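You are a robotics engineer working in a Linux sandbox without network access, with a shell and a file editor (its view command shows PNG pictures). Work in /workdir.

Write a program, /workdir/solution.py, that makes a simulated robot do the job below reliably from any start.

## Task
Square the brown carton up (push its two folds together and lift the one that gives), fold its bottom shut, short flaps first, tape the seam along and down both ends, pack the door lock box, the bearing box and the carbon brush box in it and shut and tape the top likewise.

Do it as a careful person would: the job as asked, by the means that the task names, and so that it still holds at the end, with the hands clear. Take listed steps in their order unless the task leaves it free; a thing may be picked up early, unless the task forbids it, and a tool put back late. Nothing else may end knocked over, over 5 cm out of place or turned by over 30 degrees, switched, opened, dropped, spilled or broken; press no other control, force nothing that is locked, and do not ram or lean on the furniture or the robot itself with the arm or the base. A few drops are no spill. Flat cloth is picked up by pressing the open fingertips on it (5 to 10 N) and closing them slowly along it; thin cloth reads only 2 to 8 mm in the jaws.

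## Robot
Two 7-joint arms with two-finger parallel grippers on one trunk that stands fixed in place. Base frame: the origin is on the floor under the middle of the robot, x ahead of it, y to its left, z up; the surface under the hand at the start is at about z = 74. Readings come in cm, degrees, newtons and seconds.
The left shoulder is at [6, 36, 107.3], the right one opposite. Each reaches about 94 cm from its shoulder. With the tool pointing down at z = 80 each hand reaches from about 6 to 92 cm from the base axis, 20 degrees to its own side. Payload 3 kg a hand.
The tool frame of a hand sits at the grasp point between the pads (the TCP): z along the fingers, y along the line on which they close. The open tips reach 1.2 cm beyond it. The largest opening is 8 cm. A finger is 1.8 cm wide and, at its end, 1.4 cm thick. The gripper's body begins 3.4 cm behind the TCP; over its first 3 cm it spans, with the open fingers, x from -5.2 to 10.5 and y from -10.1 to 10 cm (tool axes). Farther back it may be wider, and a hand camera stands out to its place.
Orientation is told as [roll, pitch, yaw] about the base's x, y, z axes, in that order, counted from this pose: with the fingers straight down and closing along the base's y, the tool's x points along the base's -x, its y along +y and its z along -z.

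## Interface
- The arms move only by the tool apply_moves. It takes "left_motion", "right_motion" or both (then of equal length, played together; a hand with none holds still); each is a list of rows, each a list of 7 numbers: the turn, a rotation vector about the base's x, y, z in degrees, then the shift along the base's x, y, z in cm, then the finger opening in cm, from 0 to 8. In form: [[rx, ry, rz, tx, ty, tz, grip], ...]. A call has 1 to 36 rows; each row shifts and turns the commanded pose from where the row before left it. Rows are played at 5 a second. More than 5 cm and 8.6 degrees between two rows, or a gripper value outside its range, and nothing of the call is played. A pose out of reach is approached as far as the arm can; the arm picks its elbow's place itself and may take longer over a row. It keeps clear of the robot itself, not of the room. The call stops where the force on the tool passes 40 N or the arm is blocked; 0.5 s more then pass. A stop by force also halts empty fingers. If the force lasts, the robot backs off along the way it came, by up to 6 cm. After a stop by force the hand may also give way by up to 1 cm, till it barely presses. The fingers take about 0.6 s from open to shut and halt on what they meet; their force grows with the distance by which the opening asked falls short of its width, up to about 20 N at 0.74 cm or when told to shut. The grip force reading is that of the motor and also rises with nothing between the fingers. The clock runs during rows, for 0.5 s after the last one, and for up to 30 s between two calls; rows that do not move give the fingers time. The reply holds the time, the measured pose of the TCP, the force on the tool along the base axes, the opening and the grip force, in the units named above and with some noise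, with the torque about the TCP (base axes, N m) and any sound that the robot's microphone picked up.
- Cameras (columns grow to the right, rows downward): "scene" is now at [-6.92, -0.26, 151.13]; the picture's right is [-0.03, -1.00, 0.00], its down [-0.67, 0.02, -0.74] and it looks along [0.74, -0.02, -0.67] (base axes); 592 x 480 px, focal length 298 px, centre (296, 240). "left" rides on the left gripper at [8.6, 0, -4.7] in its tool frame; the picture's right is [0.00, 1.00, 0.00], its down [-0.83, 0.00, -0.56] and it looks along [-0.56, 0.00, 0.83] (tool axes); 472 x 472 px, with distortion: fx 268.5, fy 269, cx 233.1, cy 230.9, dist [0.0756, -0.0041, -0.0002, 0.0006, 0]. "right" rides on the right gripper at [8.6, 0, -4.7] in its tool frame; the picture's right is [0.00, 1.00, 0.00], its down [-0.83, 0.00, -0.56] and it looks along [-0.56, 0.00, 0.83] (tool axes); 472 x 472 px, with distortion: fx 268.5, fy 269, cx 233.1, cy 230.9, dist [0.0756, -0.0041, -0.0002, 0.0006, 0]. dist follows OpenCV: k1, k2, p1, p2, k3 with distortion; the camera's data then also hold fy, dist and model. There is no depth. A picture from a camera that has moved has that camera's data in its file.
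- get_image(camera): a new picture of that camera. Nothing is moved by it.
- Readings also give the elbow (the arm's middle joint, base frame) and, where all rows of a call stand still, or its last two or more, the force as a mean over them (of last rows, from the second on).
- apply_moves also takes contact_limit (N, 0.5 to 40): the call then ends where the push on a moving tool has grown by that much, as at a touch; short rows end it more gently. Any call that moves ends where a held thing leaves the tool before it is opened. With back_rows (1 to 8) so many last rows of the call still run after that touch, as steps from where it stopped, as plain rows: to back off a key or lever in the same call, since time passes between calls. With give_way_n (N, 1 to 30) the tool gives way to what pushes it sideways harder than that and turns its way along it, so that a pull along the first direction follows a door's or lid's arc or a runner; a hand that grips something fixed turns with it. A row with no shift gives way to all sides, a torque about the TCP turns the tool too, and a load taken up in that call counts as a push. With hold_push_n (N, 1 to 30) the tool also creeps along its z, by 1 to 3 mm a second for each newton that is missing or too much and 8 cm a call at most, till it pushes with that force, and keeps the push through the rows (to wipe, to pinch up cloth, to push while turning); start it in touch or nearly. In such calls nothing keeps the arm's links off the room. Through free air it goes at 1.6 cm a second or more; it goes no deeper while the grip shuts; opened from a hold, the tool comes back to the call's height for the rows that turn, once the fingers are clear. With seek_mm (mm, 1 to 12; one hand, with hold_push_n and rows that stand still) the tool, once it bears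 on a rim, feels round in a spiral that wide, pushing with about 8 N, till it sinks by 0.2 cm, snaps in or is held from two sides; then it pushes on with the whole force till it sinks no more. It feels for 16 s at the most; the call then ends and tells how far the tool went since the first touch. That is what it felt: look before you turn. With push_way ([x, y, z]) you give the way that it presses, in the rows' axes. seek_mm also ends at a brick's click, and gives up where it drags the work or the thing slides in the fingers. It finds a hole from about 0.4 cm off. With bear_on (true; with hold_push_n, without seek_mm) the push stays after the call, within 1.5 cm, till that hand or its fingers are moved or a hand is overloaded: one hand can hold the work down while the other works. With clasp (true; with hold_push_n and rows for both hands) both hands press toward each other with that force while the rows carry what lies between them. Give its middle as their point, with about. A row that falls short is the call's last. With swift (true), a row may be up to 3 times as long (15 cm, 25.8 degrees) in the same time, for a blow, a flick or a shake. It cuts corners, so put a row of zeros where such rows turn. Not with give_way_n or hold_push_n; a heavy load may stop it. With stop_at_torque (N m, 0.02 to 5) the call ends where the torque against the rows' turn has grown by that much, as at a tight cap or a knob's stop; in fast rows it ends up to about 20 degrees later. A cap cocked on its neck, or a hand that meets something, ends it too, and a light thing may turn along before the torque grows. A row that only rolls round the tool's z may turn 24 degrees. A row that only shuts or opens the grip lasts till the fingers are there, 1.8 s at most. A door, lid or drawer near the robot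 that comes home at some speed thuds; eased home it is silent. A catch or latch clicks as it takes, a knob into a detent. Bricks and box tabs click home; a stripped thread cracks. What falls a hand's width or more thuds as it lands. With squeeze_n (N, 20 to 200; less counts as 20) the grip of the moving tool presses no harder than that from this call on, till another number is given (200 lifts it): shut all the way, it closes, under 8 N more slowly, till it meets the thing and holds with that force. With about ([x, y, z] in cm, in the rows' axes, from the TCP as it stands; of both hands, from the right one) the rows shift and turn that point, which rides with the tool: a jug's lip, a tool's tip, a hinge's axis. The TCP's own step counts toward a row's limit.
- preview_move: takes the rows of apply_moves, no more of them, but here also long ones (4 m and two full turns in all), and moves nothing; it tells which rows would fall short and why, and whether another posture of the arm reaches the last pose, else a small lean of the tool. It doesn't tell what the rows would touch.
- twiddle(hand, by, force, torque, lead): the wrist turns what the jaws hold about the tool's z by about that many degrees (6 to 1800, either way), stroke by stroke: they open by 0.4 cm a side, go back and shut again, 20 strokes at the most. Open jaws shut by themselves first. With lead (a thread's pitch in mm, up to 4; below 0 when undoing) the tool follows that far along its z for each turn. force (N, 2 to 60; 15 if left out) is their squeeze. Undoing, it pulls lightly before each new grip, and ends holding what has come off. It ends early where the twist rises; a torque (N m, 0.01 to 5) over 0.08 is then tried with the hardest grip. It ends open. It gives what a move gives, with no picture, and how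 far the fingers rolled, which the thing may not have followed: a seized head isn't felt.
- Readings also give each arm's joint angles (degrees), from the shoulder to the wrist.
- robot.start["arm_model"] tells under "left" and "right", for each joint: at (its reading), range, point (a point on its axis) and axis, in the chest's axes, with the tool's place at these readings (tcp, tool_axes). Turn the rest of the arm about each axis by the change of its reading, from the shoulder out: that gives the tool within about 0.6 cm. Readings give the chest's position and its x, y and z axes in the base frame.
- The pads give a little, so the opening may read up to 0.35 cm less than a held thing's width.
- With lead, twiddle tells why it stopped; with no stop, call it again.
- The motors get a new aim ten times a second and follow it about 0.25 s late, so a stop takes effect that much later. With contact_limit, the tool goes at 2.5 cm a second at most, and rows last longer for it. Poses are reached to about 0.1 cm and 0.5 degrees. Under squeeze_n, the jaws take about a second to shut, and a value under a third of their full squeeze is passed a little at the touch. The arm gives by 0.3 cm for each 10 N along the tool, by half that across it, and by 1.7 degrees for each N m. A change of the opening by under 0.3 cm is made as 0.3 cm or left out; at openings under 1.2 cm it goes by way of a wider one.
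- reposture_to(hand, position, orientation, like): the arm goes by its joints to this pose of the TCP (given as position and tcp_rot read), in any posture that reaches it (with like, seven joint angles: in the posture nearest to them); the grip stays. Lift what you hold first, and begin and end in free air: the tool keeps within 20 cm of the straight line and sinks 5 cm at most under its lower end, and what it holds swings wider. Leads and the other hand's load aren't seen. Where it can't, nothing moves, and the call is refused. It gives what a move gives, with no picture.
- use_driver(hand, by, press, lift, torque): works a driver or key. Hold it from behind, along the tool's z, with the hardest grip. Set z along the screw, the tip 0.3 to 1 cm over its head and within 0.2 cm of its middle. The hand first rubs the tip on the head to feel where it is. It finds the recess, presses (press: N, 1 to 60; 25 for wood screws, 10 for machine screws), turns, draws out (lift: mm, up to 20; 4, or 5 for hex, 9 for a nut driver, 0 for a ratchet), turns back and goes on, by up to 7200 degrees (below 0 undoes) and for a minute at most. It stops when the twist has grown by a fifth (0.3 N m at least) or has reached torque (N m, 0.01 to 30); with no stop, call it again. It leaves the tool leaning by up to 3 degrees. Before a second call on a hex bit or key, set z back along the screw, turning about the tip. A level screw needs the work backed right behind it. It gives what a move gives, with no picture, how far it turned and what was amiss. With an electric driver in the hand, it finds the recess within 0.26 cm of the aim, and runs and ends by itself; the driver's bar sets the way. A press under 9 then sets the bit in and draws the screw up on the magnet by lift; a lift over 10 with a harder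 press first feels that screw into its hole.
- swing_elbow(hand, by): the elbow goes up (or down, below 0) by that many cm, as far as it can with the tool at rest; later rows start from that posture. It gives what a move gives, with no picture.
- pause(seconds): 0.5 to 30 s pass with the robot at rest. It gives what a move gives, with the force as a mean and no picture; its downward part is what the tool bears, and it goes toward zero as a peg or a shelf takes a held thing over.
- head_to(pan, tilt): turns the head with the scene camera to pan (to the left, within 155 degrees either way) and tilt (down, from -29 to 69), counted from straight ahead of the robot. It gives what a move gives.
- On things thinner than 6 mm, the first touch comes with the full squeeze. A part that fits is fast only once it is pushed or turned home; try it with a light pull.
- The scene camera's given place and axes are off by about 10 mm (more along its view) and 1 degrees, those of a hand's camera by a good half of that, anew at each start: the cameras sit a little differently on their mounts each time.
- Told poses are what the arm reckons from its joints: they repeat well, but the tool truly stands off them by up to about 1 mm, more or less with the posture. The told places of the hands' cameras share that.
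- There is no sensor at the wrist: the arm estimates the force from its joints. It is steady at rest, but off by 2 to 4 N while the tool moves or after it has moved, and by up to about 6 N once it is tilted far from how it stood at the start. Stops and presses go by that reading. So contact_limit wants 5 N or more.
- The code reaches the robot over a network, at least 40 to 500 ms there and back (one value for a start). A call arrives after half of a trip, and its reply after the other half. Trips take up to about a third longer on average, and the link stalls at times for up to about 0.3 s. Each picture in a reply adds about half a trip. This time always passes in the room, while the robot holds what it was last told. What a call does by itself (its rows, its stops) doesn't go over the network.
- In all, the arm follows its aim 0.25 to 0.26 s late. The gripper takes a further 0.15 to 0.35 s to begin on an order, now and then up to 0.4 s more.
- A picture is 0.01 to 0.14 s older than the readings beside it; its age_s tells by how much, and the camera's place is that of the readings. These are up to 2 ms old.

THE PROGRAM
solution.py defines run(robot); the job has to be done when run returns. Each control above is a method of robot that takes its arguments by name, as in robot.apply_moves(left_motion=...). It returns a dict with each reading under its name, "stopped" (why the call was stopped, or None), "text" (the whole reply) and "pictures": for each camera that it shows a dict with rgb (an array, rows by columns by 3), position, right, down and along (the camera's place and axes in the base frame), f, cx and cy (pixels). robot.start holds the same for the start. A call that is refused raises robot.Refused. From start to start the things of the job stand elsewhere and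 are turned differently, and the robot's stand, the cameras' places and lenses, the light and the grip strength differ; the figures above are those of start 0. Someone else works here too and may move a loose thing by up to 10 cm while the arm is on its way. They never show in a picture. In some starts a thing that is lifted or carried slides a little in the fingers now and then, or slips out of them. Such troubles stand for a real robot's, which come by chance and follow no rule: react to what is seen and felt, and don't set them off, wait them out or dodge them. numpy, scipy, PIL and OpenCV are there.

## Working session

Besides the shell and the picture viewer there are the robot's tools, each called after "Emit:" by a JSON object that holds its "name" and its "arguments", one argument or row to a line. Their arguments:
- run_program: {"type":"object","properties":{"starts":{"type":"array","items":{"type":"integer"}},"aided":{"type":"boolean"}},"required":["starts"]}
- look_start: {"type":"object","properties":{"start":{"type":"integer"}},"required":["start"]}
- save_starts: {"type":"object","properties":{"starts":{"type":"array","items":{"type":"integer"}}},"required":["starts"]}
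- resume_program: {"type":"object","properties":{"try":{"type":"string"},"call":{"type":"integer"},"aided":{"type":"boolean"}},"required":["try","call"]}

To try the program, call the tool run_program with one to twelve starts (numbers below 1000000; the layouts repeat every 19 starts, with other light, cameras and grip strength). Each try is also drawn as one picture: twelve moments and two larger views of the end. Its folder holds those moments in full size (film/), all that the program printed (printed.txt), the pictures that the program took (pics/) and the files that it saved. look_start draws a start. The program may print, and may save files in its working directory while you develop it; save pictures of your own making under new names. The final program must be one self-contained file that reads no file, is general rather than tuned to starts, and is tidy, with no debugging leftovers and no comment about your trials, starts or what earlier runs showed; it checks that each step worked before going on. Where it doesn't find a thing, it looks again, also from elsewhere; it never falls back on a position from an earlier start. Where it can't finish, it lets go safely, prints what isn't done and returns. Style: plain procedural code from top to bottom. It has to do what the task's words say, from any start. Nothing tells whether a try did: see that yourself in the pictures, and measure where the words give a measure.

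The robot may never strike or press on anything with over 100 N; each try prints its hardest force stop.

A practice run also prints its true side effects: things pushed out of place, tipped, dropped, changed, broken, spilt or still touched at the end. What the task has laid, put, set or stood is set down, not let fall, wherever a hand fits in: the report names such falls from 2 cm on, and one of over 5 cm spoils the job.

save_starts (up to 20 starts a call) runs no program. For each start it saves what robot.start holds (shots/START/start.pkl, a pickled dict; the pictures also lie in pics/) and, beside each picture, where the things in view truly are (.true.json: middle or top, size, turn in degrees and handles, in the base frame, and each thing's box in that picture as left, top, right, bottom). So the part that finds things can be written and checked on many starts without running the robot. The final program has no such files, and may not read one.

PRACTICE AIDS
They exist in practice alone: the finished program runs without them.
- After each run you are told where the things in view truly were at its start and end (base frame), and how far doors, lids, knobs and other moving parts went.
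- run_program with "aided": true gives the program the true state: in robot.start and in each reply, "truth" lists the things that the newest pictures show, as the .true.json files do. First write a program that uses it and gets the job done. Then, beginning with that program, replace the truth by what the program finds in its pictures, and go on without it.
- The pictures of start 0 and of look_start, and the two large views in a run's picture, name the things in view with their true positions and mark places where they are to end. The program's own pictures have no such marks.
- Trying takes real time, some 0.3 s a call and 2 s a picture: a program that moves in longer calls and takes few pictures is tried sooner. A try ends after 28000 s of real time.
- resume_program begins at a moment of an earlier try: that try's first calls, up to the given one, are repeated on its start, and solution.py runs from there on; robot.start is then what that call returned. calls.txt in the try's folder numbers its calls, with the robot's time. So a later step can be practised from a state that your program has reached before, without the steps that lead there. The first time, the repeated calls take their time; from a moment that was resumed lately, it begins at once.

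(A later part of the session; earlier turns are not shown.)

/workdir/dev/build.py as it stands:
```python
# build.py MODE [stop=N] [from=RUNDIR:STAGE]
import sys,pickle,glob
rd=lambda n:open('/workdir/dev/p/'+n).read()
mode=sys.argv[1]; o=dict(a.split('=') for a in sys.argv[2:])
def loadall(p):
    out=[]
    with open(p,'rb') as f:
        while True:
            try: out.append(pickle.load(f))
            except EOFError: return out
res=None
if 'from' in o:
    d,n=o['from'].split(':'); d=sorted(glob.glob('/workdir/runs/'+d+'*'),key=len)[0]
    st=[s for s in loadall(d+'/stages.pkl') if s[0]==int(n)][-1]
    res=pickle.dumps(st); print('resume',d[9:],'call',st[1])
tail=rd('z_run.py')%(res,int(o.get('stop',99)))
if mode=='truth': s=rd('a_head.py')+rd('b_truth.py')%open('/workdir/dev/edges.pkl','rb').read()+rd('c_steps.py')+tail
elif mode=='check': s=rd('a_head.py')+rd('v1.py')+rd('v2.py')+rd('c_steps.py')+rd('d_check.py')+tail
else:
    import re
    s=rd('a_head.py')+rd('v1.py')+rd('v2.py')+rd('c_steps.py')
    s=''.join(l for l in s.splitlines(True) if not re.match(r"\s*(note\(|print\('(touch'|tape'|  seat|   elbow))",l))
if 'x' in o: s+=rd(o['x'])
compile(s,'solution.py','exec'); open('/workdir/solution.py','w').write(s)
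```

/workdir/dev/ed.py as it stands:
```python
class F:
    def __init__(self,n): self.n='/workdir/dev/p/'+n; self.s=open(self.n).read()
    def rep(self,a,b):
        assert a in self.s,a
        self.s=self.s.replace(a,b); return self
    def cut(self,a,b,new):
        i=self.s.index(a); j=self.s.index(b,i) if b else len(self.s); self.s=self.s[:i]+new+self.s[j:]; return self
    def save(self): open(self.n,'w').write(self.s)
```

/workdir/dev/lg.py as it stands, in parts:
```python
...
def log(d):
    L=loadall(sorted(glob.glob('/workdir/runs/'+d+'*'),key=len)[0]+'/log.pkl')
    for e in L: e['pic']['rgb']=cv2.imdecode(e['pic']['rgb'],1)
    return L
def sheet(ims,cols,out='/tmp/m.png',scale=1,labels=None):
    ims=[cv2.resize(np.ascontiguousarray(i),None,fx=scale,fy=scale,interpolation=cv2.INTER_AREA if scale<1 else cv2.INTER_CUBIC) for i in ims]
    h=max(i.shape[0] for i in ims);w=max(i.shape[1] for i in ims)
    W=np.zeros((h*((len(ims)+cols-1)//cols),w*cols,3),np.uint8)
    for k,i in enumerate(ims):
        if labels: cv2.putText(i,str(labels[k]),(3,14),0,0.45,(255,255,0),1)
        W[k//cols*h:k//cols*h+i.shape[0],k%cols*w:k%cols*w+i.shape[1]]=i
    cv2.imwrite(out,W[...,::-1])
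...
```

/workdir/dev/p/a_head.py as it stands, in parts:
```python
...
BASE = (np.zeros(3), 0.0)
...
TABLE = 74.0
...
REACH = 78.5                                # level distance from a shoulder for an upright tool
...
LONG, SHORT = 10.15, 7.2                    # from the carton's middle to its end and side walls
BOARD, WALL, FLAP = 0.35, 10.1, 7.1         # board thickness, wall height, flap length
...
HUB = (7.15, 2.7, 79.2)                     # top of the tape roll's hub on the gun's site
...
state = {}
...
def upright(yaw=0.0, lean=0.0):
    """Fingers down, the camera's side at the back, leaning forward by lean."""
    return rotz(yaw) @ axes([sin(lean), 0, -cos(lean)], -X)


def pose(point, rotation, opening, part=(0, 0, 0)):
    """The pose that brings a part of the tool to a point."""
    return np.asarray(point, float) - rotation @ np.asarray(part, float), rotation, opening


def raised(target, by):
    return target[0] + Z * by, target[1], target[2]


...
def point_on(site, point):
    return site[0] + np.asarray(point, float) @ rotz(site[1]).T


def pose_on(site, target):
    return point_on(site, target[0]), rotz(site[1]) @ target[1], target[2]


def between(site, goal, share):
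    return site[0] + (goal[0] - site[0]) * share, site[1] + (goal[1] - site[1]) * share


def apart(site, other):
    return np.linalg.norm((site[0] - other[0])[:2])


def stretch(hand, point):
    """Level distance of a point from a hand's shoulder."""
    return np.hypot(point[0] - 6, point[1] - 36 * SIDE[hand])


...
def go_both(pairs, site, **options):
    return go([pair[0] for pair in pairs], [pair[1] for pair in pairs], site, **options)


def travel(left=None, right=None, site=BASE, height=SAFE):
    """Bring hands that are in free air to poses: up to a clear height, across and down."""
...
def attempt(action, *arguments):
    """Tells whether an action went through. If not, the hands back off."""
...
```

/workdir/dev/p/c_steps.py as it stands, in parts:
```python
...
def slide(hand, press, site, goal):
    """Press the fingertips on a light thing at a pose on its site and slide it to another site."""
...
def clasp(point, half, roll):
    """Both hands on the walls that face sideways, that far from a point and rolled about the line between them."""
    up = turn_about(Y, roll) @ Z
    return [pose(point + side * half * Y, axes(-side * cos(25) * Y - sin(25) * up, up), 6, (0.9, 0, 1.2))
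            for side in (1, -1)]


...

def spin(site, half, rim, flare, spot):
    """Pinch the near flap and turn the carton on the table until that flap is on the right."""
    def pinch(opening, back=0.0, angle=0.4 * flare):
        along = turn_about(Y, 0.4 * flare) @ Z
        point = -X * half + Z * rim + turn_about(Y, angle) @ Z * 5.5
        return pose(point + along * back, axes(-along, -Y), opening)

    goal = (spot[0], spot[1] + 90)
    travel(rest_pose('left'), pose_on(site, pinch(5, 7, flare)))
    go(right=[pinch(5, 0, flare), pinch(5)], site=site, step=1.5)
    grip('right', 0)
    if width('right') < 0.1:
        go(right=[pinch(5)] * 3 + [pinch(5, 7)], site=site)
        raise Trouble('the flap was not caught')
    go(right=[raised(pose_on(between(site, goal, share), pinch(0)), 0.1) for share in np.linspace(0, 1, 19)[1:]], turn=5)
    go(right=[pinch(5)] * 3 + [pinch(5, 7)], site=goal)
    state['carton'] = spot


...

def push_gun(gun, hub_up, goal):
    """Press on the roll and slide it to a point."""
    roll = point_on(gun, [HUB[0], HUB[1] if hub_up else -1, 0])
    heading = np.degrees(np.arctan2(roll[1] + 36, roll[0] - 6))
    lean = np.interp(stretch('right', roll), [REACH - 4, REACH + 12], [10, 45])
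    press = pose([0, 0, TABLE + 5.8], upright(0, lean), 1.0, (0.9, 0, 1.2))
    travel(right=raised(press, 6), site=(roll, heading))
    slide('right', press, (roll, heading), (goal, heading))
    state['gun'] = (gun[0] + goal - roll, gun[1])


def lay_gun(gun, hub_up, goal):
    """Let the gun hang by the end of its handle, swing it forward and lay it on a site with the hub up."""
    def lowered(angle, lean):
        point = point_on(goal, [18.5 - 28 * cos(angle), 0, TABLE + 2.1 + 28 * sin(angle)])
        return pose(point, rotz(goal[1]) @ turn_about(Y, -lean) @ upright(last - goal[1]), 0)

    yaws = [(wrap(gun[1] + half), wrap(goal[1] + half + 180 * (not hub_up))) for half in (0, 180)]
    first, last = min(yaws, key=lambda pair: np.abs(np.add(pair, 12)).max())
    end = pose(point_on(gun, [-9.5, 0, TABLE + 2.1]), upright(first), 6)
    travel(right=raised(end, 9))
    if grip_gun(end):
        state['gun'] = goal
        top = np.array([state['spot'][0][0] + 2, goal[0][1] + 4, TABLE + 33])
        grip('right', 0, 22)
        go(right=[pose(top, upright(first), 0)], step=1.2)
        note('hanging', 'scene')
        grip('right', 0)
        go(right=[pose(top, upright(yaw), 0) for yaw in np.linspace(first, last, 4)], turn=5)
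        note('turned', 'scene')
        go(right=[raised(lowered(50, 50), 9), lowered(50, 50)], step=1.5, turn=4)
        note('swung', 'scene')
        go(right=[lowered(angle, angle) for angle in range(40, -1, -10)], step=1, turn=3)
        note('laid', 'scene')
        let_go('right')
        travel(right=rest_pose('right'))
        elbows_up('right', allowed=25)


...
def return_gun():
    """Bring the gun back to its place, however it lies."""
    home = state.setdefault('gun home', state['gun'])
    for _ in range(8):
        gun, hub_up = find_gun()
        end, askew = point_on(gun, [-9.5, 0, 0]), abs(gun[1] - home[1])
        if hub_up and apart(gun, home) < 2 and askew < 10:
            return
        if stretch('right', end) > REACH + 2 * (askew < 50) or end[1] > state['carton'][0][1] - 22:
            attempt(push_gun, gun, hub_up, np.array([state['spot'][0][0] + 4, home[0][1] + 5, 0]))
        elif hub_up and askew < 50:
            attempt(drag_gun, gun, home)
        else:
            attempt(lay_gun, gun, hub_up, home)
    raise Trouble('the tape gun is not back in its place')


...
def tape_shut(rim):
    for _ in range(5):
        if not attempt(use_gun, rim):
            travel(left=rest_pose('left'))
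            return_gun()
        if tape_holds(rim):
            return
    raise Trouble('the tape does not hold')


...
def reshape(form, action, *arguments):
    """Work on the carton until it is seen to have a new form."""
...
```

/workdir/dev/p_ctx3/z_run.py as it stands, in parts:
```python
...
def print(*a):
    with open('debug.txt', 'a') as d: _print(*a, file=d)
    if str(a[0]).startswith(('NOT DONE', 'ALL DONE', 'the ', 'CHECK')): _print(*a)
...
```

Emit:
{"name": "run_program", "arguments": {
  "starts": [101,102,104,60],
  "aided": true
}}

```text
start 101: the program ran to its end; ended at 452 s after 233 calls; force stops 0; side effects: none; picture: runs/047_start101/film.png
truly, at the start (base frame, cm): brown carton middle [78.5, -23.9, 74.2], turned -103.0 degrees; door lock box middle [70.8, 2.7, 76.0], turned -47.0 degrees; brown carton inside top [74.2, -22.9, 81.3], turned -103.0 degrees; bearing box middle [84.4, -1.2, 75.0], turned -13.0 degrees; carbon brush box middle [73.6, 17.4, 75.3], turned -16.0 degrees; brown carton back bottom flap middle [66.9, -35.6, 75.1], turned to 0.0 degrees (shut 90.0, open 0.0); brown carton right bottom flap middle [66.6, -38.6, 74.4], turned to -0.0 degrees (shut 90.0, open 0.0); brown carton front bottom flap middle [70.1, -22.0, 74.2], turned to 0.0 degrees (shut 90.0, open 0.0); brown carton left bottom flap middle [71.1, -19.1, 74.8], turned to 0.0 degrees (shut 90.0, open 0.0); brown carton back wall middle [75.3, -37.5, 75.1], turned to 178.0 degrees (shut 90.0, open 0.0); brown carton left wall middle [79.2, -21.0, 74.8], turned to 2.0 degrees (shut 90.0, open 0.0)
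truly, at the end (base frame, cm): brown carton middle [70.4, -12.8, 86.1], turned 1.0 degrees; door lock box middle [74.2, 28.0, 76.0], turned -90.0 degrees; brown carton inside top [70.3, -5.6, 90.6], turned 1.0 degrees; bearing box middle [82.3, 30.0, 75.0], turned 0.0 degrees; carbon brush box middle [65.2, 26.9, 75.3], turned -90.0 degrees; red tape gun middle [79.6, -52.4, 76.7], turned 171.0 degrees; brown carton front bottom flap middle [70.3, -9.9, 93.4], turned to 53.0 degrees (shut 90.0, open 0.0)
truly, parts that move: brown carton back bottom flap turns from 90 (shut) to 0 (open) degrees: 0 at the start, 0 to 90.3 on the way, 53.2 at the end; brown carton right bottom flap turns from 90 (shut) to 0 (open) degrees: -0 at the start, -0 to 165.8 on the way, 89.2 at the end; brown carton front bottom flap turns from 90 (shut) to 0 (open) degrees: 0 at the start, -0.2 to 90 on the way, 53 at the end; brown carton left bottom flap turns from 90 (shut) to 0 (open) degrees: 0 at the start, 0 to 167 on the way, 89.5 at the end; brown carton back wall turns from 90 (shut) to 0 (open) degrees: 178 at the start, 45 to 178 on the way, 92.8 at the end; brown carton left wall turns from 90 (shut) to 0 (open) degrees: 2 at the start, 2 to 135 on the way, 87.2 at the end; brown carton left top flap turns from 90 (shut) to 0 (open) degrees: 0 at the start, 0 to 0 on the way, 0 at the end; brown carton back top flap turns from 90 (shut) to 0 (open) degrees: 0 at the start, -0.1 to 1.1 on the way, 1.1 at the end
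the door lock box slipped from the fingers
CHECK drop 3 0.64 [ 79. -22. 114.] ([88.1, -41.8, 76.7], 168.0, 176)
the gun was dropped
NOT DONE: tape the bottom - Trouble('the tape gun is not back in its place') | line ['tape_shut:1398', 'tape_shut:1217', 'return_gun:1118']

start 102: the program ran to its end; ended at 395 s after 201 calls; force stops 0; side effects: none; picture: runs/047_start102/film.png
truly, at the start (base frame, cm): brown carton middle [66.0, -12.8, 74.2], turned -80.0 degrees; door lock box middle [64.7, 18.5, 76.0], turned 158.0 degrees; brown carton inside top [61.6, -13.6, 81.3], turned -80.0 degrees; bearing box middle [83.3, 24.3, 75.0], turned -155.0 degrees; carbon brush box middle [83.4, 8.0, 75.3], turned 49.0 degrees; brown carton back bottom flap middle [59.9, -28.1, 75.1], turned to 0.0 degrees (shut 90.0, open 0.0); brown carton front bottom flap middle [57.5, -14.3, 74.2], turned to 0.0 degrees (shut 90.0, open 0.0); brown carton left bottom flap middle [57.4, -11.3, 74.8], turned to 0.0 degrees (shut 90.0, open 0.0); brown carton back wall middle [68.4, -26.6, 75.1], turned to 178.0 degrees (shut 90.0, open 0.0); brown carton left wall middle [65.5, -9.8, 74.8], turned to 2.0 degrees (shut 90.0, open 0.0); brown carton back top flap middle [76.9, -25.1, 75.1], turned to 0.0 degrees (shut 90.0, open 0.0); brown carton front top flap middle [74.5, -11.3, 74.2], turned to 0.0 degrees (shut 90.0, open 0.0); brown carton left top flap middle [73.6, -8.4, 74.8], turned to 0.0 degrees (shut 90.0, open 0.0)
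truly, at the end (base frame, cm): brown carton middle [61.8, -13.2, 86.1], turned -1.0 degrees; door lock box middle [56.0, 28.1, 76.0], turned 90.0 degrees; brown carton inside top [62.0, -6.0, 90.6], turned -1.0 degrees; bearing box middle [66.0, 26.0, 75.0], turned -180.0 degrees; carbon brush box middle [67.2, 35.0, 75.3], turned 0.0 degrees; red tape gun middle [71.6, -51.8, 76.9], turned -166.0 degrees; brown carton back bottom flap middle [62.8, -1.7, 93.4], turned to 53.1 degrees (shut 90.0, open 0.0); brown carton back wall middle [62.9, 1.1, 86.1], turned to 92.8 degrees (shut 90.0, open 0.0); brown carton front bottom flap middle [61.9, -10.4, 93.4], turned to 53.1 degrees (shut 90.0, open 0.0)
truly, parts that move: brown carton back bottom flap turns from 90 (shut) to 0 (open) degrees: 0 at the start, 0 to 90.3 on the way, 53.1 at the end; brown carton front bottom flap turns from 90 (shut) to 0 (open) degrees: 0 at the start, -0.2 to 90.3 on the way, 53.1 at the end; brown carton left bottom flap turns from 90 (shut) to 0 (open) degrees: 0 at the start, 0 to 167 on the way, 89.1 at the end; brown carton back wall turns from 90 (shut) to 0 (open) degrees: 178 at the start, 45 to 178 on the way, 92.8 at the end; brown carton left wall turns from 90 (shut) to 0 (open) degrees: 2 at the start, 2 to 135 on the way, 87.2 at the end; brown carton back top flap turns from 90 (shut) to 0 (open) degrees: 0 at the start, -0.4 to 0.9 on the way, 0.9 at the end; brown carton front top flap turns from 90 (shut) to 0 (open) degrees: 0 at the start, 0 to 1.1 on the way, 0.1 at the end; brown carton left top flap turns from 90 (shut) to 0 (open) degrees: 0 at the start, 0 to 0 on the way, 0 at the end
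CHECK drop 3 0.32 [ 68. -26. 114.] ([80.9, -18.0, 76.9], -171.0, 0)
the gun was dropped
NOT DONE: tape the bottom - Trouble('the tape gun is not back in its place') | line ['tape_shut:1398', 'tape_shut:1217', 'return_gun:1118']

start 104: the program ran to its end; ended at 978 s after 408 calls; force stops 0; side effects: none; picture: runs/047_start104/film.png
truly, at the start (base frame, cm): brown carton middle [68.9, -8.9, 74.2], turned -98.0 degrees; door lock box middle [67.8, 23.6, 76.0], turned 27.0 degrees; brown carton inside top [64.5, -8.3, 81.3], turned -98.0 degrees; bearing box middle [79.7, 5.8, 75.0], turned 174.0 degrees; carbon brush box middle [67.4, 11.9, 75.3], turned -132.0 degrees; brown carton back bottom flap middle [58.5, -21.6, 75.1], turned to 0.0 degrees (shut 90.0, open 0.0); brown carton back wall middle [67.1, -22.7, 75.1], turned to 178.0 degrees (shut 90.0, open 0.0); brown carton front bottom flap middle [60.4, -7.7, 74.2], turned to 0.0 degrees (shut 90.0, open 0.0); brown carton left bottom flap middle [61.2, -4.8, 74.8], turned to 0.0 degrees (shut 90.0, open 0.0); brown carton back top flap middle [75.6, -23.9, 75.1], turned to 0.0 degrees (shut 90.0, open 0.0); brown carton left wall middle [69.3, -5.9, 74.8], turned to 2.0 degrees (shut 90.0, open 0.0); brown carton front top flap middle [77.5, -10.0, 74.2], turned to 0.0 degrees (shut 90.0, open 0.0); brown carton left top flap middle [77.5, -7.0, 74.8], turned to 0.0 degrees (shut 90.0, open 0.0)
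truly, at the end (base frame, cm): brown carton middle [62.3, 1.4, 79.2], turned -1.0 degrees
truly, parts that move: brown carton back bottom flap turns from 90 (shut) to 0 (open) degrees: 0 at the start, 0 to 90.4 on the way, 90 at the end; brown carton back wall turns from 90 (shut) to 0 (open) degrees: 178 at the start, 45 to 178 on the way, 92.6 at the end; brown carton front bottom flap turns from 90 (shut) to 0 (open) degrees: 0 at the start, -0.1 to 90.3 on the way, 90 at the end; brown carton left bottom flap turns from 90 (shut) to 0 (open) degrees: 0 at the start, 0 to 166 on the way, 89.7 at the end; brown carton back top flap turns from 90 (shut) to 0 (open) degrees: 0 at the start, -98.5 to 90.3 on the way, 90.2 at the end; brown carton left wall turns from 90 (shut) to 0 (open) degrees: 2 at the start, 2 to 135 on the way, 87.4 at the end; brown carton front top flap turns from 90 (shut) to 0 (open) degrees: 0 at the start, -98.3 to 90.4 on the way, 90.3 at the end; brown carton left top flap turns from 90 (shut) to 0 (open) degrees: 0 at the start, -96.9 to 167 on the way, 90 at the end
the carbon brush box slipped from the fingers
CHECK drop 99 0.85 [ 62. -52.  87.] ([65.4, -54.5, 76.9], 14.0, 0)
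the gun was dropped
CHECK drop 2 0.3 [ 65. -49.  90.] ([67.1, -47.9, 76.9], -21.0, 0)
the gun was dropped
ALL DONE 978.2

start 60: the program ran to its end; ended at 472 s after 193 calls; force stops 0; side effects: none; picture: runs/047_start60/film.png
truly, at the start (base frame, cm): brown carton middle [73.6, -24.6, 74.2], turned -72.0 degrees; door lock box middle [66.7, -6.9, 76.0], turned 143.0 degrees; brown carton inside top [69.4, -26.0, 81.3], turned -72.0 degrees; bearing box middle [67.5, 18.9, 75.0], turned 105.0 degrees; carbon brush box middle [67.4, 3.8, 75.3], turned -87.0 degrees; brown carton front bottom flap middle [65.4, -27.2, 74.2], turned to 0.0 degrees (shut 90.0, open 0.0); brown carton left bottom flap middle [64.9, -24.2, 74.8], turned to 0.0 degrees (shut 90.0, open 0.0); brown carton back bottom flap middle [69.6, -40.5, 75.1], turned to 0.0 degrees (shut 90.0, open 0.0); brown carton right bottom flap middle [70.9, -43.3, 74.4], turned to -0.0 degrees (shut 90.0, open 0.0); brown carton left wall middle [72.7, -21.7, 74.8], turned to 2.0 degrees (shut 90.0, open 0.0); brown carton back wall middle [77.9, -37.9, 75.1], turned to 178.0 degrees (shut 90.0, open 0.0); red tape gun middle [70.5, -57.0, 76.9], turned 12.0 degrees
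truly, at the end (base frame, cm): brown carton middle [62.7, -21.6, 86.1], turned -1.0 degrees; door lock box middle [78.3, 19.2, 76.0], turned 90.0 degrees; brown carton inside top [62.8, -14.5, 90.6], turned -1.0 degrees; bearing box middle [67.5, 18.9, 75.0], turned 105.0 degrees; carbon brush box middle [56.3, 18.3, 75.3], turned -90.0 degrees; red tape gun middle [72.3, -55.5, 76.7], turned 156.0 degrees; brown carton front bottom flap middle [62.7, -18.8, 93.3], turned to 53.2 degrees (shut 90.0, open 0.0); brown carton right wall middle [73.3, -14.6, 86.1], turned to 87.2 degrees (shut 90.0, open 0.0); brown carton right bottom flap middle [69.7, -14.4, 90.8], turned to 89.7 degrees (shut 90.0, open 0.0); brown carton left bottom flap middle [56.5, -14.6, 90.9], turned to 89.3 degrees (shut 90.0, open 0.0); brown carton left wall middle [52.9, -14.3, 86.1], turned to 87.2 degrees (shut 90.0, open 0.0); brown carton left top flap middle [52.9, -14.3, 77.9], turned to -0.0 degrees (shut 90.0, open 0.0); leaflet middle [107.6, -30.7, 87.3], turned -92.0 degrees
truly, parts that move: brown carton front bottom flap turns from 90 (shut) to 0 (open) degrees: 0 at the start, 0 to 90.3 on the way, 53.2 at the end; brown carton left bottom flap turns from 90 (shut) to 0 (open) degrees: 0 at the start, 0 to 165.6 on the way, 89.3 at the end; brown carton back bottom flap turns from 90 (shut) to 0 (open) degrees: 0 at the start, 0 to 90.3 on the way, 53.2 at the end; brown carton right bottom flap turns from 90 (shut) to 0 (open) degrees: -0 at the start, -0 to 168.4 on the way, 89.7 at the end; brown carton left wall turns from 90 (shut) to 0 (open) degrees: 2 at the start, 2 to 135 on the way, 87.2 at the end; brown carton back wall turns from 90 (shut) to 0 (open) degrees: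 178 at the start, 45 to 178 on the way, 92.8 at the end; brown carton left top flap turns from 90 (shut) to 0 (open) degrees: 0 at the start, 0 to 0 on the way, -0 at the end; brown carton front top flap turns from 90 (shut) to 0 (open) degrees: 0 at the start, 0 to 1.1 on the way, 0.1 at the end
the carbon brush box slipped from the fingers
CHECK drop 3 1.0 [ 77. -26. 114.] ([82.9, -42.6, 76.7], 151.0, 176)
the gun was dropped
NOT DONE: tape the bottom - Trouble('the tape gun is not back in its place') | line ['tape_shut:1398', 'tape_shut:1217', 'return_gun:1118']
```

```bash
cd /workdir/dev; python - <<'E'
from ed import F
c=F('c_steps.py')
c.cut('def push_gun(','def lay_gun','''def push_gun(gun, hub_up, goal):
    """Press on the roll and slide the gun to a point."""
    roll = point_on(gun, [HUB[0], HUB[1] if hub_up else -1, 0])
    heading = np.degrees(np.arctan2(roll[1] + 36, roll[0] - 6))
    lean = np.interp(stretch('right', roll), [REACH - 4, REACH + 12], [10, 45])
    press = pose([0, 0, TABLE + 5.8], upright(0, lean), 1.0, (0.9, 0, 1.2))
    travel(right=raised(press, 6), site=(roll, heading))
    slide('right', press, (roll, heading), (roll + goal - gun[0], heading))
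    state['gun'] = (goal, gun[1])


''')
c.rep('''        if stretch('right', end) > REACH + 2 * (askew < 50) or end[1] > state['carton'][0][1] - 22:
            attempt(push_gun, gun, hub_up, np.array([state['spot'][0][0] + 4, home[0][1] + 5, 0]))''','''        if stretch('right', end) > REACH + 1.5 or end[1] > state['carton'][0][1] - 19:
            attempt(push_gun, gun, hub_up, np.array([max(72, state['edge'] + 12.7), -49, 0]))''')
c.rep('''def spin(site''','''def centre(site, rim):
    """Take the carton between both hands and slide it back to the working spot."""
    def at(gap, up=0.0):
        return clasp(Z * (rim - 3.5 + up), SHORT + BOARD / 2 + gap, 0)

    travel(*at(3.5, 10), site)
    go_both([at(2.5), at(0.8)], site, step=2.5)
    go_both([at(-0.5)], site, step=0.3)
    go_both([[pose_on(between(site, state['spot'], share), hand) for hand in at(-0.5)] for share in (0.5, 1)], BASE, step=0.6, turn=2)
    go_both([at(2.5), at(3.5, 10)], state['spot'], step=1.5)
    state['carton'] = state['spot']


def spin(site''')
c.rep('''    for _ in range(5):
        if not attempt(use_gun, rim):''','''    for _ in range(5):
        if apart(state['carton'], state['spot']) > 2 or abs(state['carton'][1]) > 6:
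            reshape(state['form'], centre, rim)
        if not attempt(use_gun, rim):''')
c.save()
E
python build.py check x=x3.py; for s in 101 102 60; do echo == $s; grep -A200 "CHECK drop" ../runs/047_start$s/debug.txt | grep -v "^      c" | cut -c1-130 | head -n 9; done; grep "far wall\|^cut\|^near wall\|^tape \|^touch" ../runs/047_start104/debug.txt | sed -E 's/\| l [^|]*\|/|/' | cut -c1-150
```

```text
== 101
CHECK drop 3 0.64 [ 79. -22. 114.] ([88.1, -41.8, 76.7], 168.0, 176)
the gun was dropped
  see find tape gun [ 87.8 -28.5] 83.2 share 0.11 [] moved [ 8.8 -6.5] ERR [-3.42 15.66] 5.2 
  see find tape gun [ 77.8 -37.6] 169.3 share 0.25 [] moved [ -1.3 -15.6] ERR [-13.47   6.56] 1.3 
  see find tape gun [ 93.7 -42. ] -21.8 share 0.16 [] moved [ 14.6 -20. ] ERR [2.43 2.16] -9.8 
  see find tape gun [ 95.7 -40.1] -6.7 share 0.34 [] moved [ 16.7 -18.1] ERR [4.49 4.1 ] 5.3 
  see find tape gun [ 99.9 -45.8] -12.4 share 0.43 [] moved [ 20.8 -23.8]  
  see find tape gun [ 91.4 -44.5] 170.1 share 0.66 [] moved [ 12.3 -22.5]  
  see find tape gun [104.2 -47.2] 348.1 share 0.50 [] moved [12.8 -2.7] ERR [12.97 -3.01] 0.1 
== 102
CHECK drop 3 0.32 [ 68. -26. 114.] ([80.9, -18.0, 76.9], -171.0, 0)
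the gun was dropped
  see find tape gun [ 83.7 -15.8] -169.7 share 0.71 [] moved [15.7 10.3] ERR [-0.47 -0.07] 1.3 
  see find tape gun [ 82.1 -15.8] -172.2 share 0.55 [] moved [14.1 10.3] ERR [-2.05 -0.05] -1.2 
  see find tape gun [ 83.9 -15.8] -170.6 share 0.86 [] moved [ 0.2 -0.1] ERR [-0.31 -0.12] 0.4 
  see find tape gun [ 94.8 -14. ] 9.3 share 0.78 [] moved [11.1  1.8] ERR [10.66  1.74] 0.3 
  see find tape gun [ 74.8 -47.4] -167.5 share 0.93 [] moved [0.2 2.4] ERR [-0.25  0.04] -0.5 
  see find tape gun [ 85.1 -45.2] 12.3 share 0.78 [] moved [10.5  4.6] ERR [10.03  2.24] -0.7 
  see find tape gun [ 74.6 -48.8] -167.4 share 0.89 [] moved [0.2 0.6] ERR [-0.26 -0.03] -0.4 
== 60
CHECK drop 3 1.0 [ 77. -26. 114.] ([82.9, -42.6, 76.7], 151.0, 176)
the gun was dropped
  see find tape gun [ 82.  -38.6] 154.6 share 0.17 [] moved [  5.  -12.7] ERR [-3.24  7.2 ] 3.6 
  see find tape gun [ 74.7 -35.1] 153.9 share 0.30 [] moved [-2.2 -9.2] ERR [-10.52  10.74] 2.9 
  see find tape gun [ 84.3 -45.1] 149.9 share 0.32 [] moved [  7.4 -19.2] ERR [-0.91  0.68] -1.1 
  see find tape gun [ 85.4 -46. ] 151.5 share 0.81 [] moved [  8.4 -20.1] ERR [ 0.13 -0.25] 0.5 
  see find tape gun [ 97.8 -52.6] 331.5 share 0.56 [] moved [12.4 -6.6] ERR [12.56 -6.85] 0.5 
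  see find tape gun [ 85.2 -45.8] 151.5 share 0.97 [] moved [-0.2  0.2] ERR [-0.07 -0.03] 0.5 
  see find tape gun [ 88.5 -64.4] -24.4 share 0.57 [] moved [14.4 -5.8] ERR [13.3  -5.92] -0.4 
far wall t349 | r [77.0, -5.1, 106.3] F[4, -1, -2] w2.23 q[-20, 48, 45, 82, 56, 56, 62] rip
touch 1.103467029002715
near wall t386 | r [38.2, -5.0, 96.7] F[-8, 0, -1] w2.23 q[-52, -18, 80, 163, 129, 87, -41] rip
cut t389 | r [45.0, -5.0, 103.2] F[-6, -1, -2] w2.23 q[-48, -20, 68, 152, 116, 81, 2] snap
tape [72. 69. 65. 68. 63. 63. 61. 61. 63. 64. 71. 67. 63.]
tape [ 2.  4. 10. 28. 22. 16.  6.  7. 12. 25.  3.  3.  4.]
far wall t905 | r [74.9, -5.1, 99.2] F[5, 0, -4] w2.23 q[11, 41, 0, 87, 88, 72, 48] rip
touch 1.1134670290027202
near wall t941 | r [36.2, -4.4, 89.8] F[-8, -1, -1] w2.26 q[15, 11, 10, 160, 127, 78, -61] rip, snap, rip
cut t943 | r [41.4, -4.5, 95.3] F[-4, -1, 0] w2.25 q[14, 2, 10, 155, 118, 69, -23] snap
tape [68. 69. 67. 65. 62. 62. 59. 61. 65. 61. 75. 70. 75.]
```

Emit:
{"name": "run_program", "arguments": {
  "starts": [101,102,60,103],
  "aided": true
}}

```text
start 101: the program ran to its end; ended at 865 s after 422 calls; force stops 0; side effects: none; picture: runs/048_start101/film.png
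truly, at the start (base frame, cm): brown carton middle [78.5, -23.9, 74.2], turned -103.0 degrees; door lock box middle [70.8, 2.7, 76.0], turned -47.0 degrees; brown carton inside top [74.2, -22.9, 81.3], turned -103.0 degrees; bearing box middle [84.4, -1.2, 75.0], turned -13.0 degrees; carbon brush box middle [73.6, 17.4, 75.3], turned -16.0 degrees; brown carton back bottom flap middle [66.9, -35.6, 75.1], turned to 0.0 degrees (shut 90.0, open 0.0); brown carton right bottom flap middle [66.6, -38.6, 74.4], turned to -0.0 degrees (shut 90.0, open 0.0); brown carton front bottom flap middle [70.1, -22.0, 74.2], turned to 0.0 degrees (shut 90.0, open 0.0); brown carton left bottom flap middle [71.1, -19.1, 74.8], turned to 0.0 degrees (shut 90.0, open 0.0); brown carton back wall middle [75.3, -37.5, 75.1], turned to 178.0 degrees (shut 90.0, open 0.0); brown carton left wall middle [79.2, -21.0, 74.8], turned to 2.0 degrees (shut 90.0, open 0.0)
truly, at the end (base frame, cm): brown carton middle [69.2, 1.4, 79.2], turned -1.0 degrees; door lock box middle [69.4, -4.6, 79.0], turned 89.0 degrees; brown carton back top flap middle [69.5, -10.2, 86.6], turned to 50.5 degrees (shut 90.0, open 0.0); brown carton right top flap middle [76.0, -5.9, 84.0], turned to 88.1 degrees (shut 90.0, open 0.0); brown carton front top flap middle [69.2, -1.3, 86.6], turned to 49.6 degrees (shut 90.0, open 0.0); red tape gun middle [90.0, -21.7, 78.9], turned -177.0 degrees; brown carton back wall middle [69.5, -12.9, 79.2], turned to 91.7 degrees (shut 90.0, open 0.0); brown carton left top flap middle [62.7, -5.6, 84.0], turned to 88.0 degrees (shut 90.0, open 0.0); brown carton right wall middle [79.5, -5.9, 79.2], turned to 88.3 degrees (shut 90.0, open 0.0)
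truly, parts that move: brown carton back bottom flap turns from 90 (shut) to 0 (open) degrees: 0 at the start, 0 to 90.3 on the way, 90 at the end; brown carton right bottom flap turns from 90 (shut) to 0 (open) degrees: -0 at the start, -0 to 166.1 on the way, 89.7 at the end; brown carton front bottom flap turns from 90 (shut) to 0 (open) degrees: 0 at the start, -0.1 to 90.3 on the way, 90 at the end; brown carton left bottom flap turns from 90 (shut) to 0 (open) degrees: 0 at the start, 0 to 166.5 on the way, 89.7 at the end; brown carton back wall turns from 90 (shut) to 0 (open) degrees: 178 at the start, 45 to 178 on the way, 91.7 at the end; brown carton left wall turns from 90 (shut) to 0 (open) degrees: 2 at the start, 2 to 135 on the way, 88.3 at the end; brown carton left top flap turns from 90 (shut) to 0 (open) degrees: 0 at the start, -101 to 166.4 on the way, 88 at the end; brown carton back top flap turns from 90 (shut) to 0 (open) degrees: 0 at the start, -97.4 to 90.3 on the way, 50.5 at the end
CHECK drop 2 0.34 [ 73. -47.  94.] ([61.5, -41.3, 76.9], -24.0, 0)
the gun was dropped
the door lock box slipped from the fingers
CHECK drop 3 0.71 [ 80. -21. 107.] ([90.0, -21.7, 78.9], -177.0, 90)
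the gun was dropped
NOT DONE: tape the top - Trouble('the tape gun is not to be seen') | line ['tape_shut:1413', 'tape_shut:1232', 'return_gun:1121', 'find_gun:573', 'find:549']

start 102: the program ran to its end; ended at 311 s after 153 calls; force stops 0; side effects: none; picture: runs/048_start102/film.png
truly, at the start (base frame, cm): brown carton middle [66.0, -12.8, 74.2], turned -80.0 degrees; door lock box middle [64.7, 18.5, 76.0], turned 158.0 degrees; brown carton inside top [61.6, -13.6, 81.3], turned -80.0 degrees; bearing box middle [83.3, 24.3, 75.0], turned -155.0 degrees; carbon brush box middle [83.4, 8.0, 75.3], turned 49.0 degrees; brown carton back bottom flap middle [59.9, -28.1, 75.1], turned to 0.0 degrees (shut 90.0, open 0.0); brown carton front bottom flap middle [57.5, -14.3, 74.2], turned to 0.0 degrees (shut 90.0, open 0.0); brown carton left bottom flap middle [57.4, -11.3, 74.8], turned to 0.0 degrees (shut 90.0, open 0.0); brown carton back wall middle [68.4, -26.6, 75.1], turned to 178.0 degrees (shut 90.0, open 0.0); brown carton left wall middle [65.5, -9.8, 74.8], turned to 2.0 degrees (shut 90.0, open 0.0); brown carton back top flap middle [76.9, -25.1, 75.1], turned to 0.0 degrees (shut 90.0, open 0.0); brown carton front top flap middle [74.5, -11.3, 74.2], turned to 0.0 degrees (shut 90.0, open 0.0); brown carton left top flap middle [73.6, -8.4, 74.8], turned to 0.0 degrees (shut 90.0, open 0.0)
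truly, at the end (base frame, cm): brown carton middle [62.3, -13.1, 86.1], turned 0.0 degrees; door lock box middle [56.0, 28.0, 76.0], turned 90.0 degrees; brown carton inside top [62.3, -5.9, 90.6], turned 0.0 degrees; bearing box middle [66.0, 26.0, 75.0], turned 180.0 degrees; carbon brush box middle [67.1, 34.9, 75.3], turned 0.0 degrees; brown carton front bottom flap middle [62.3, -10.3, 93.3], turned to 53.2 degrees (shut 90.0, open 0.0); brown carton right bottom flap middle [69.2, -5.8, 90.9], turned to 89.4 degrees (shut 90.0, open 0.0); red tape gun middle [84.4, -27.1, 81.7], turned 155.0 degrees; brown carton back bottom flap middle [62.9, -1.6, 93.4], turned to 53.2 degrees (shut 90.0, open 0.0); brown carton right wall middle [72.8, -5.9, 86.1], turned to 87.2 degrees (shut 90.0, open 0.0); brown carton left bottom flap middle [56.0, -6.1, 90.9], turned to 89.5 degrees (shut 90.0, open 0.0); brown carton back wall middle [62.9, 1.2, 86.1], turned to 92.8 degrees (shut 90.0, open 0.0)
truly, parts that move: brown carton back bottom flap turns from 90 (shut) to 0 (open) degrees: 0 at the start, 0 to 90.3 on the way, 53.2 at the end; brown carton front bottom flap turns from 90 (shut) to 0 (open) degrees: 0 at the start, -0.1 to 90.3 on the way, 53.2 at the end; brown carton left bottom flap turns from 90 (shut) to 0 (open) degrees: 0 at the start, 0 to 167.8 on the way, 89.5 at the end; brown carton back wall turns from 90 (shut) to 0 (open) degrees: 178 at the start, 45 to 178 on the way, 92.8 at the end; brown carton left wall turns from 90 (shut) to 0 (open) degrees: 2 at the start, 2 to 135 on the way, 87.2 at the end; brown carton back top flap turns from 90 (shut) to 0 (open) degrees: 0 at the start, -0.2 to 1 on the way, 1 at the end; brown carton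 front top flap turns from 90 (shut) to 0 (open) degrees: 0 at the start, 0 to 0.9 on the way, 0.1 at the end; brown carton left top flap turns from 90 (shut) to 0 (open) degrees: 0 at the start, 0 to 0 on the way, -0 at the end
CHECK drop 3 0.36 [ 68. -26. 114.] ([84.4, -27.1, 81.7], 155.0, 90)
the gun was dropped
NOT DONE: tape the bottom - Trouble('the tape gun is not to be seen') | line ['tape_shut:1413', 'tape_shut:1232', 'return_gun:1121', 'find_gun:573', 'find:549']

start 60: the program ran to its end; ended at 337 s after 132 calls; force stops 0; side effects: none; picture: runs/048_start60/film.png
truly, at the start (base frame, cm): brown carton middle [73.6, -24.6, 74.2], turned -72.0 degrees; door lock box middle [66.7, -6.9, 76.0], turned 143.0 degrees; brown carton inside top [69.4, -26.0, 81.3], turned -72.0 degrees; bearing box middle [67.5, 18.9, 75.0], turned 105.0 degrees; carbon brush box middle [67.4, 3.8, 75.3], turned -87.0 degrees; brown carton front bottom flap middle [65.4, -27.2, 74.2], turned to 0.0 degrees (shut 90.0, open 0.0); brown carton left bottom flap middle [64.9, -24.2, 74.8], turned to 0.0 degrees (shut 90.0, open 0.0); brown carton back bottom flap middle [69.6, -40.5, 75.1], turned to 0.0 degrees (shut 90.0, open 0.0); brown carton right bottom flap middle [70.9, -43.3, 74.4], turned to -0.0 degrees (shut 90.0, open 0.0); brown carton left wall middle [72.7, -21.7, 74.8], turned to 2.0 degrees (shut 90.0, open 0.0); brown carton back wall middle [77.9, -37.9, 75.1], turned to 178.0 degrees (shut 90.0, open 0.0); red tape gun middle [70.5, -57.0, 76.9], turned 12.0 degrees
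truly, at the end (base frame, cm): brown carton middle [62.6, -21.9, 86.1], turned -1.0 degrees; door lock box middle [77.3, 20.2, 76.0], turned 90.0 degrees; brown carton inside top [62.6, -14.7, 90.6], turned -1.0 degrees; bearing box middle [67.5, 18.9, 75.0], turned 105.0 degrees; carbon brush box middle [56.3, 18.4, 75.3], turned -90.0 degrees; brown carton front bottom flap middle [62.6, -19.1, 93.4], turned to 53.0 degrees (shut 90.0, open 0.0); brown carton left bottom flap middle [56.3, -14.8, 90.8], turned to 89.6 degrees (shut 90.0, open 0.0); red tape gun middle [62.1, -38.6, 78.9], turned -55.0 degrees; brown carton back bottom flap middle [63.3, -10.4, 93.4], turned to 53.2 degrees (shut 90.0, open 0.0); brown carton right bottom flap middle [69.6, -14.7, 90.8], turned to 89.8 degrees (shut 90.0, open 0.0)
truly, parts that move: brown carton front bottom flap turns from 90 (shut) to 0 (open) degrees: 0 at the start, -0.1 to 90 on the way, 53 at the end; brown carton left bottom flap turns from 90 (shut) to 0 (open) degrees: 0 at the start, 0 to 165.6 on the way, 89.6 at the end; brown carton back bottom flap turns from 90 (shut) to 0 (open) degrees: 0 at the start, 0 to 90.3 on the way, 53.2 at the end; brown carton right bottom flap turns from 90 (shut) to 0 (open) degrees: -0 at the start, -0 to 168.3 on the way, 89.8 at the end; brown carton left wall turns from 90 (shut) to 0 (open) degrees: 2 at the start, 2 to 135 on the way, 87.2 at the end; brown carton back wall turns from 90 (shut) to 0 (open) degrees: 178 at the start, 45 to 178 on the way, 92.8 at the end; brown carton left top flap turns from 90 (shut) to 0 (open) degrees: 0 at the start, 0 to 0 on the way, 0 at the end; brown carton front top flap turns from 90 (shut) to 0 (open) degrees: 0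 at the start, -0.2 to 1.2 on the way, -0.2 at the end
CHECK drop 2 0.61 [ 65. -47. 102.] ([68.7, -45.5, 89.7], -12.0, 79)
the gun was dropped
NOT DONE: tape the bottom - Trouble('the tape gun is not to be seen') | line ['tape_shut:1413', 'tape_shut:1232', 'return_gun:1121', 'find_gun:573', 'find:549']

start 103: the program ran to its end; ended at 789 s after 366 calls; force stops 0; side effects: none; picture: runs/048_start103/film.png
truly, at the start (base frame, cm): brown carton middle [64.2, -8.6, 74.2], turned -100.0 degrees; door lock box middle [59.4, 23.8, 76.0], turned -119.0 degrees; brown carton inside top [59.8, -7.9, 81.3], turned -100.0 degrees; bearing box middle [82.5, 18.4, 75.0], turned 117.0 degrees; carbon brush box middle [72.6, 15.0, 75.3], turned 25.0 degrees; brown carton back wall middle [61.8, -22.4, 75.1], turned to 178.0 degrees (shut 90.0, open 0.0); brown carton back bottom flap middle [53.3, -21.0, 75.1], turned to 0.0 degrees (shut 90.0, open 0.0); brown carton back top flap middle [70.3, -23.9, 75.1], turned to 0.0 degrees (shut 90.0, open 0.0); brown carton front bottom flap middle [55.7, -7.2, 74.2], turned to 0.0 degrees (shut 90.0, open 0.0); brown carton front top flap middle [72.7, -10.1, 74.2], turned to 0.0 degrees (shut 90.0, open 0.0); brown carton left wall middle [64.7, -5.7, 74.8], turned to 2.0 degrees (shut 90.0, open 0.0); brown carton left bottom flap middle [56.6, -4.3, 74.8], turned to 0.0 degrees (shut 90.0, open 0.0); brown carton left top flap middle [72.8, -7.1, 74.8], turned to 0.0 degrees (shut 90.0, open 0.0)
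truly, at the end (base frame, cm): brown carton middle [62.5, 2.1, 79.2], turned -4.0 degrees; carbon brush box middle [62.4, -3.9, 81.6], turned 87.0 degrees; brown carton back top flap middle [62.2, -9.5, 86.6], turned to 49.9 degrees (shut 90.0, open 0.0); brown carton left top flap middle [55.7, -4.5, 84.0], turned to 88.3 degrees (shut 90.0, open 0.0); brown carton front top flap middle [62.4, -0.6, 86.6], turned to 49.5 degrees (shut 90.0, open 0.0); red tape gun middle [61.0, -22.8, 78.5], turned -19.0 degrees; brown carton back wall middle [62.0, -12.2, 79.2], turned to 92.0 degrees (shut 90.0, open 0.0)
truly, parts that move: brown carton back wall turns from 90 (shut) to 0 (open) degrees: 178 at the start, 45 to 178 on the way, 92 at the end; brown carton back bottom flap turns from 90 (shut) to 0 (open) degrees: 0 at the start, 0 to 90.3 on the way, 90 at the end; brown carton back top flap turns from 90 (shut) to 0 (open) degrees: 0 at the start, -96.2 to 89.3 on the way, 49.9 at the end; brown carton front bottom flap turns from 90 (shut) to 0 (open) degrees: 0 at the start, 0 to 90.3 on the way, 90 at the end; brown carton front top flap turns from 90 (shut) to 0 (open) degrees: 0 at the start, -100.2 to 90.3 on the way, 49.5 at the end; brown carton left wall turns from 90 (shut) to 0 (open) degrees: 2 at the start, 2 to 135 on the way, 88 at the end; brown carton left bottom flap turns from 90 (shut) to 0 (open) degrees: 0 at the start, 0 to 166.9 on the way, 89.7 at the end; brown carton left top flap turns from 90 (shut) to 0 (open) degrees: 0 at the start, -96.5 to 165.4 on the way, 88.3 at the end
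CHECK drop 2 0.12 [ 66. -49.  87.] ([72.2, -50.5, 76.9], 11.0, 0)
the gun was dropped
the door lock box slipped from the fingers
CHECK drop 2 0.69 [ 64. -36. 100.] ([61.0, -22.8, 78.5], -19.0, 90)
the gun was dropped
NOT DONE: tape the top - Trouble('the tape gun is not to be seen') | line ['tape_shut:1413', 'tape_shut:1232', 'return_gun:1121', 'find_gun:573', 'find:549']
```

```bash
cd /workdir/dev; python - <<'E'
from lg import *
ims=[];lab=[]
for s in (101,102,60,103):
    E=[e for e in log('048_start%d'%s) if 'return_gun' in e['tag']][-5:]
    print(s,[e['truth'].get('red tape gun') for e in E if 'red tape gun' in e['truth']][-1])
    for k in (0,2,3,4): ims.append(E[k]['pic']['rgb'][:340]); lab.append(s)
sheet(ims,4,out='/tmp/a.png',scale=0.85,labels=lab)
E
```

```text
101 {'name': 'red tape gun', 'centre': [90.0, -21.7, 78.9], 'size': [30.7, 12.5, 5.8], 'yaw': -177.0, 'tilt': 90, 'foot_top_z': [67.6, 90.3], 'handles': [[99.4, -21.2, 77.2]]}
102 {'name': 'red tape gun', 'centre': [84.4, -27.1, 81.7], 'size': [30.7, 12.5, 5.8], 'yaw': 155.0, 'tilt': 90, 'foot_top_z': [69.4, 94.0], 'handles': [[91.4, -30.3, 87.3]]}
60 {'name': 'red tape gun', 'centre': [62.1, -38.6, 78.9], 'size': [30.7, 12.5, 5.8], 'yaw': -55.0, 'tilt': 90, 'foot_top_z': [67.6, 90.3], 'handles': [[56.7, -30.9, 77.2]]}
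103 {'name': 'red tape gun', 'centre': [61.0, -22.8, 78.5], 'size': [30.7, 12.5, 5.8], 'yaw': -19.0, 'tilt': 90, 'foot_top_z': [66.1, 90.9], 'handles': [[52.3, -19.9, 75.9]]}
```

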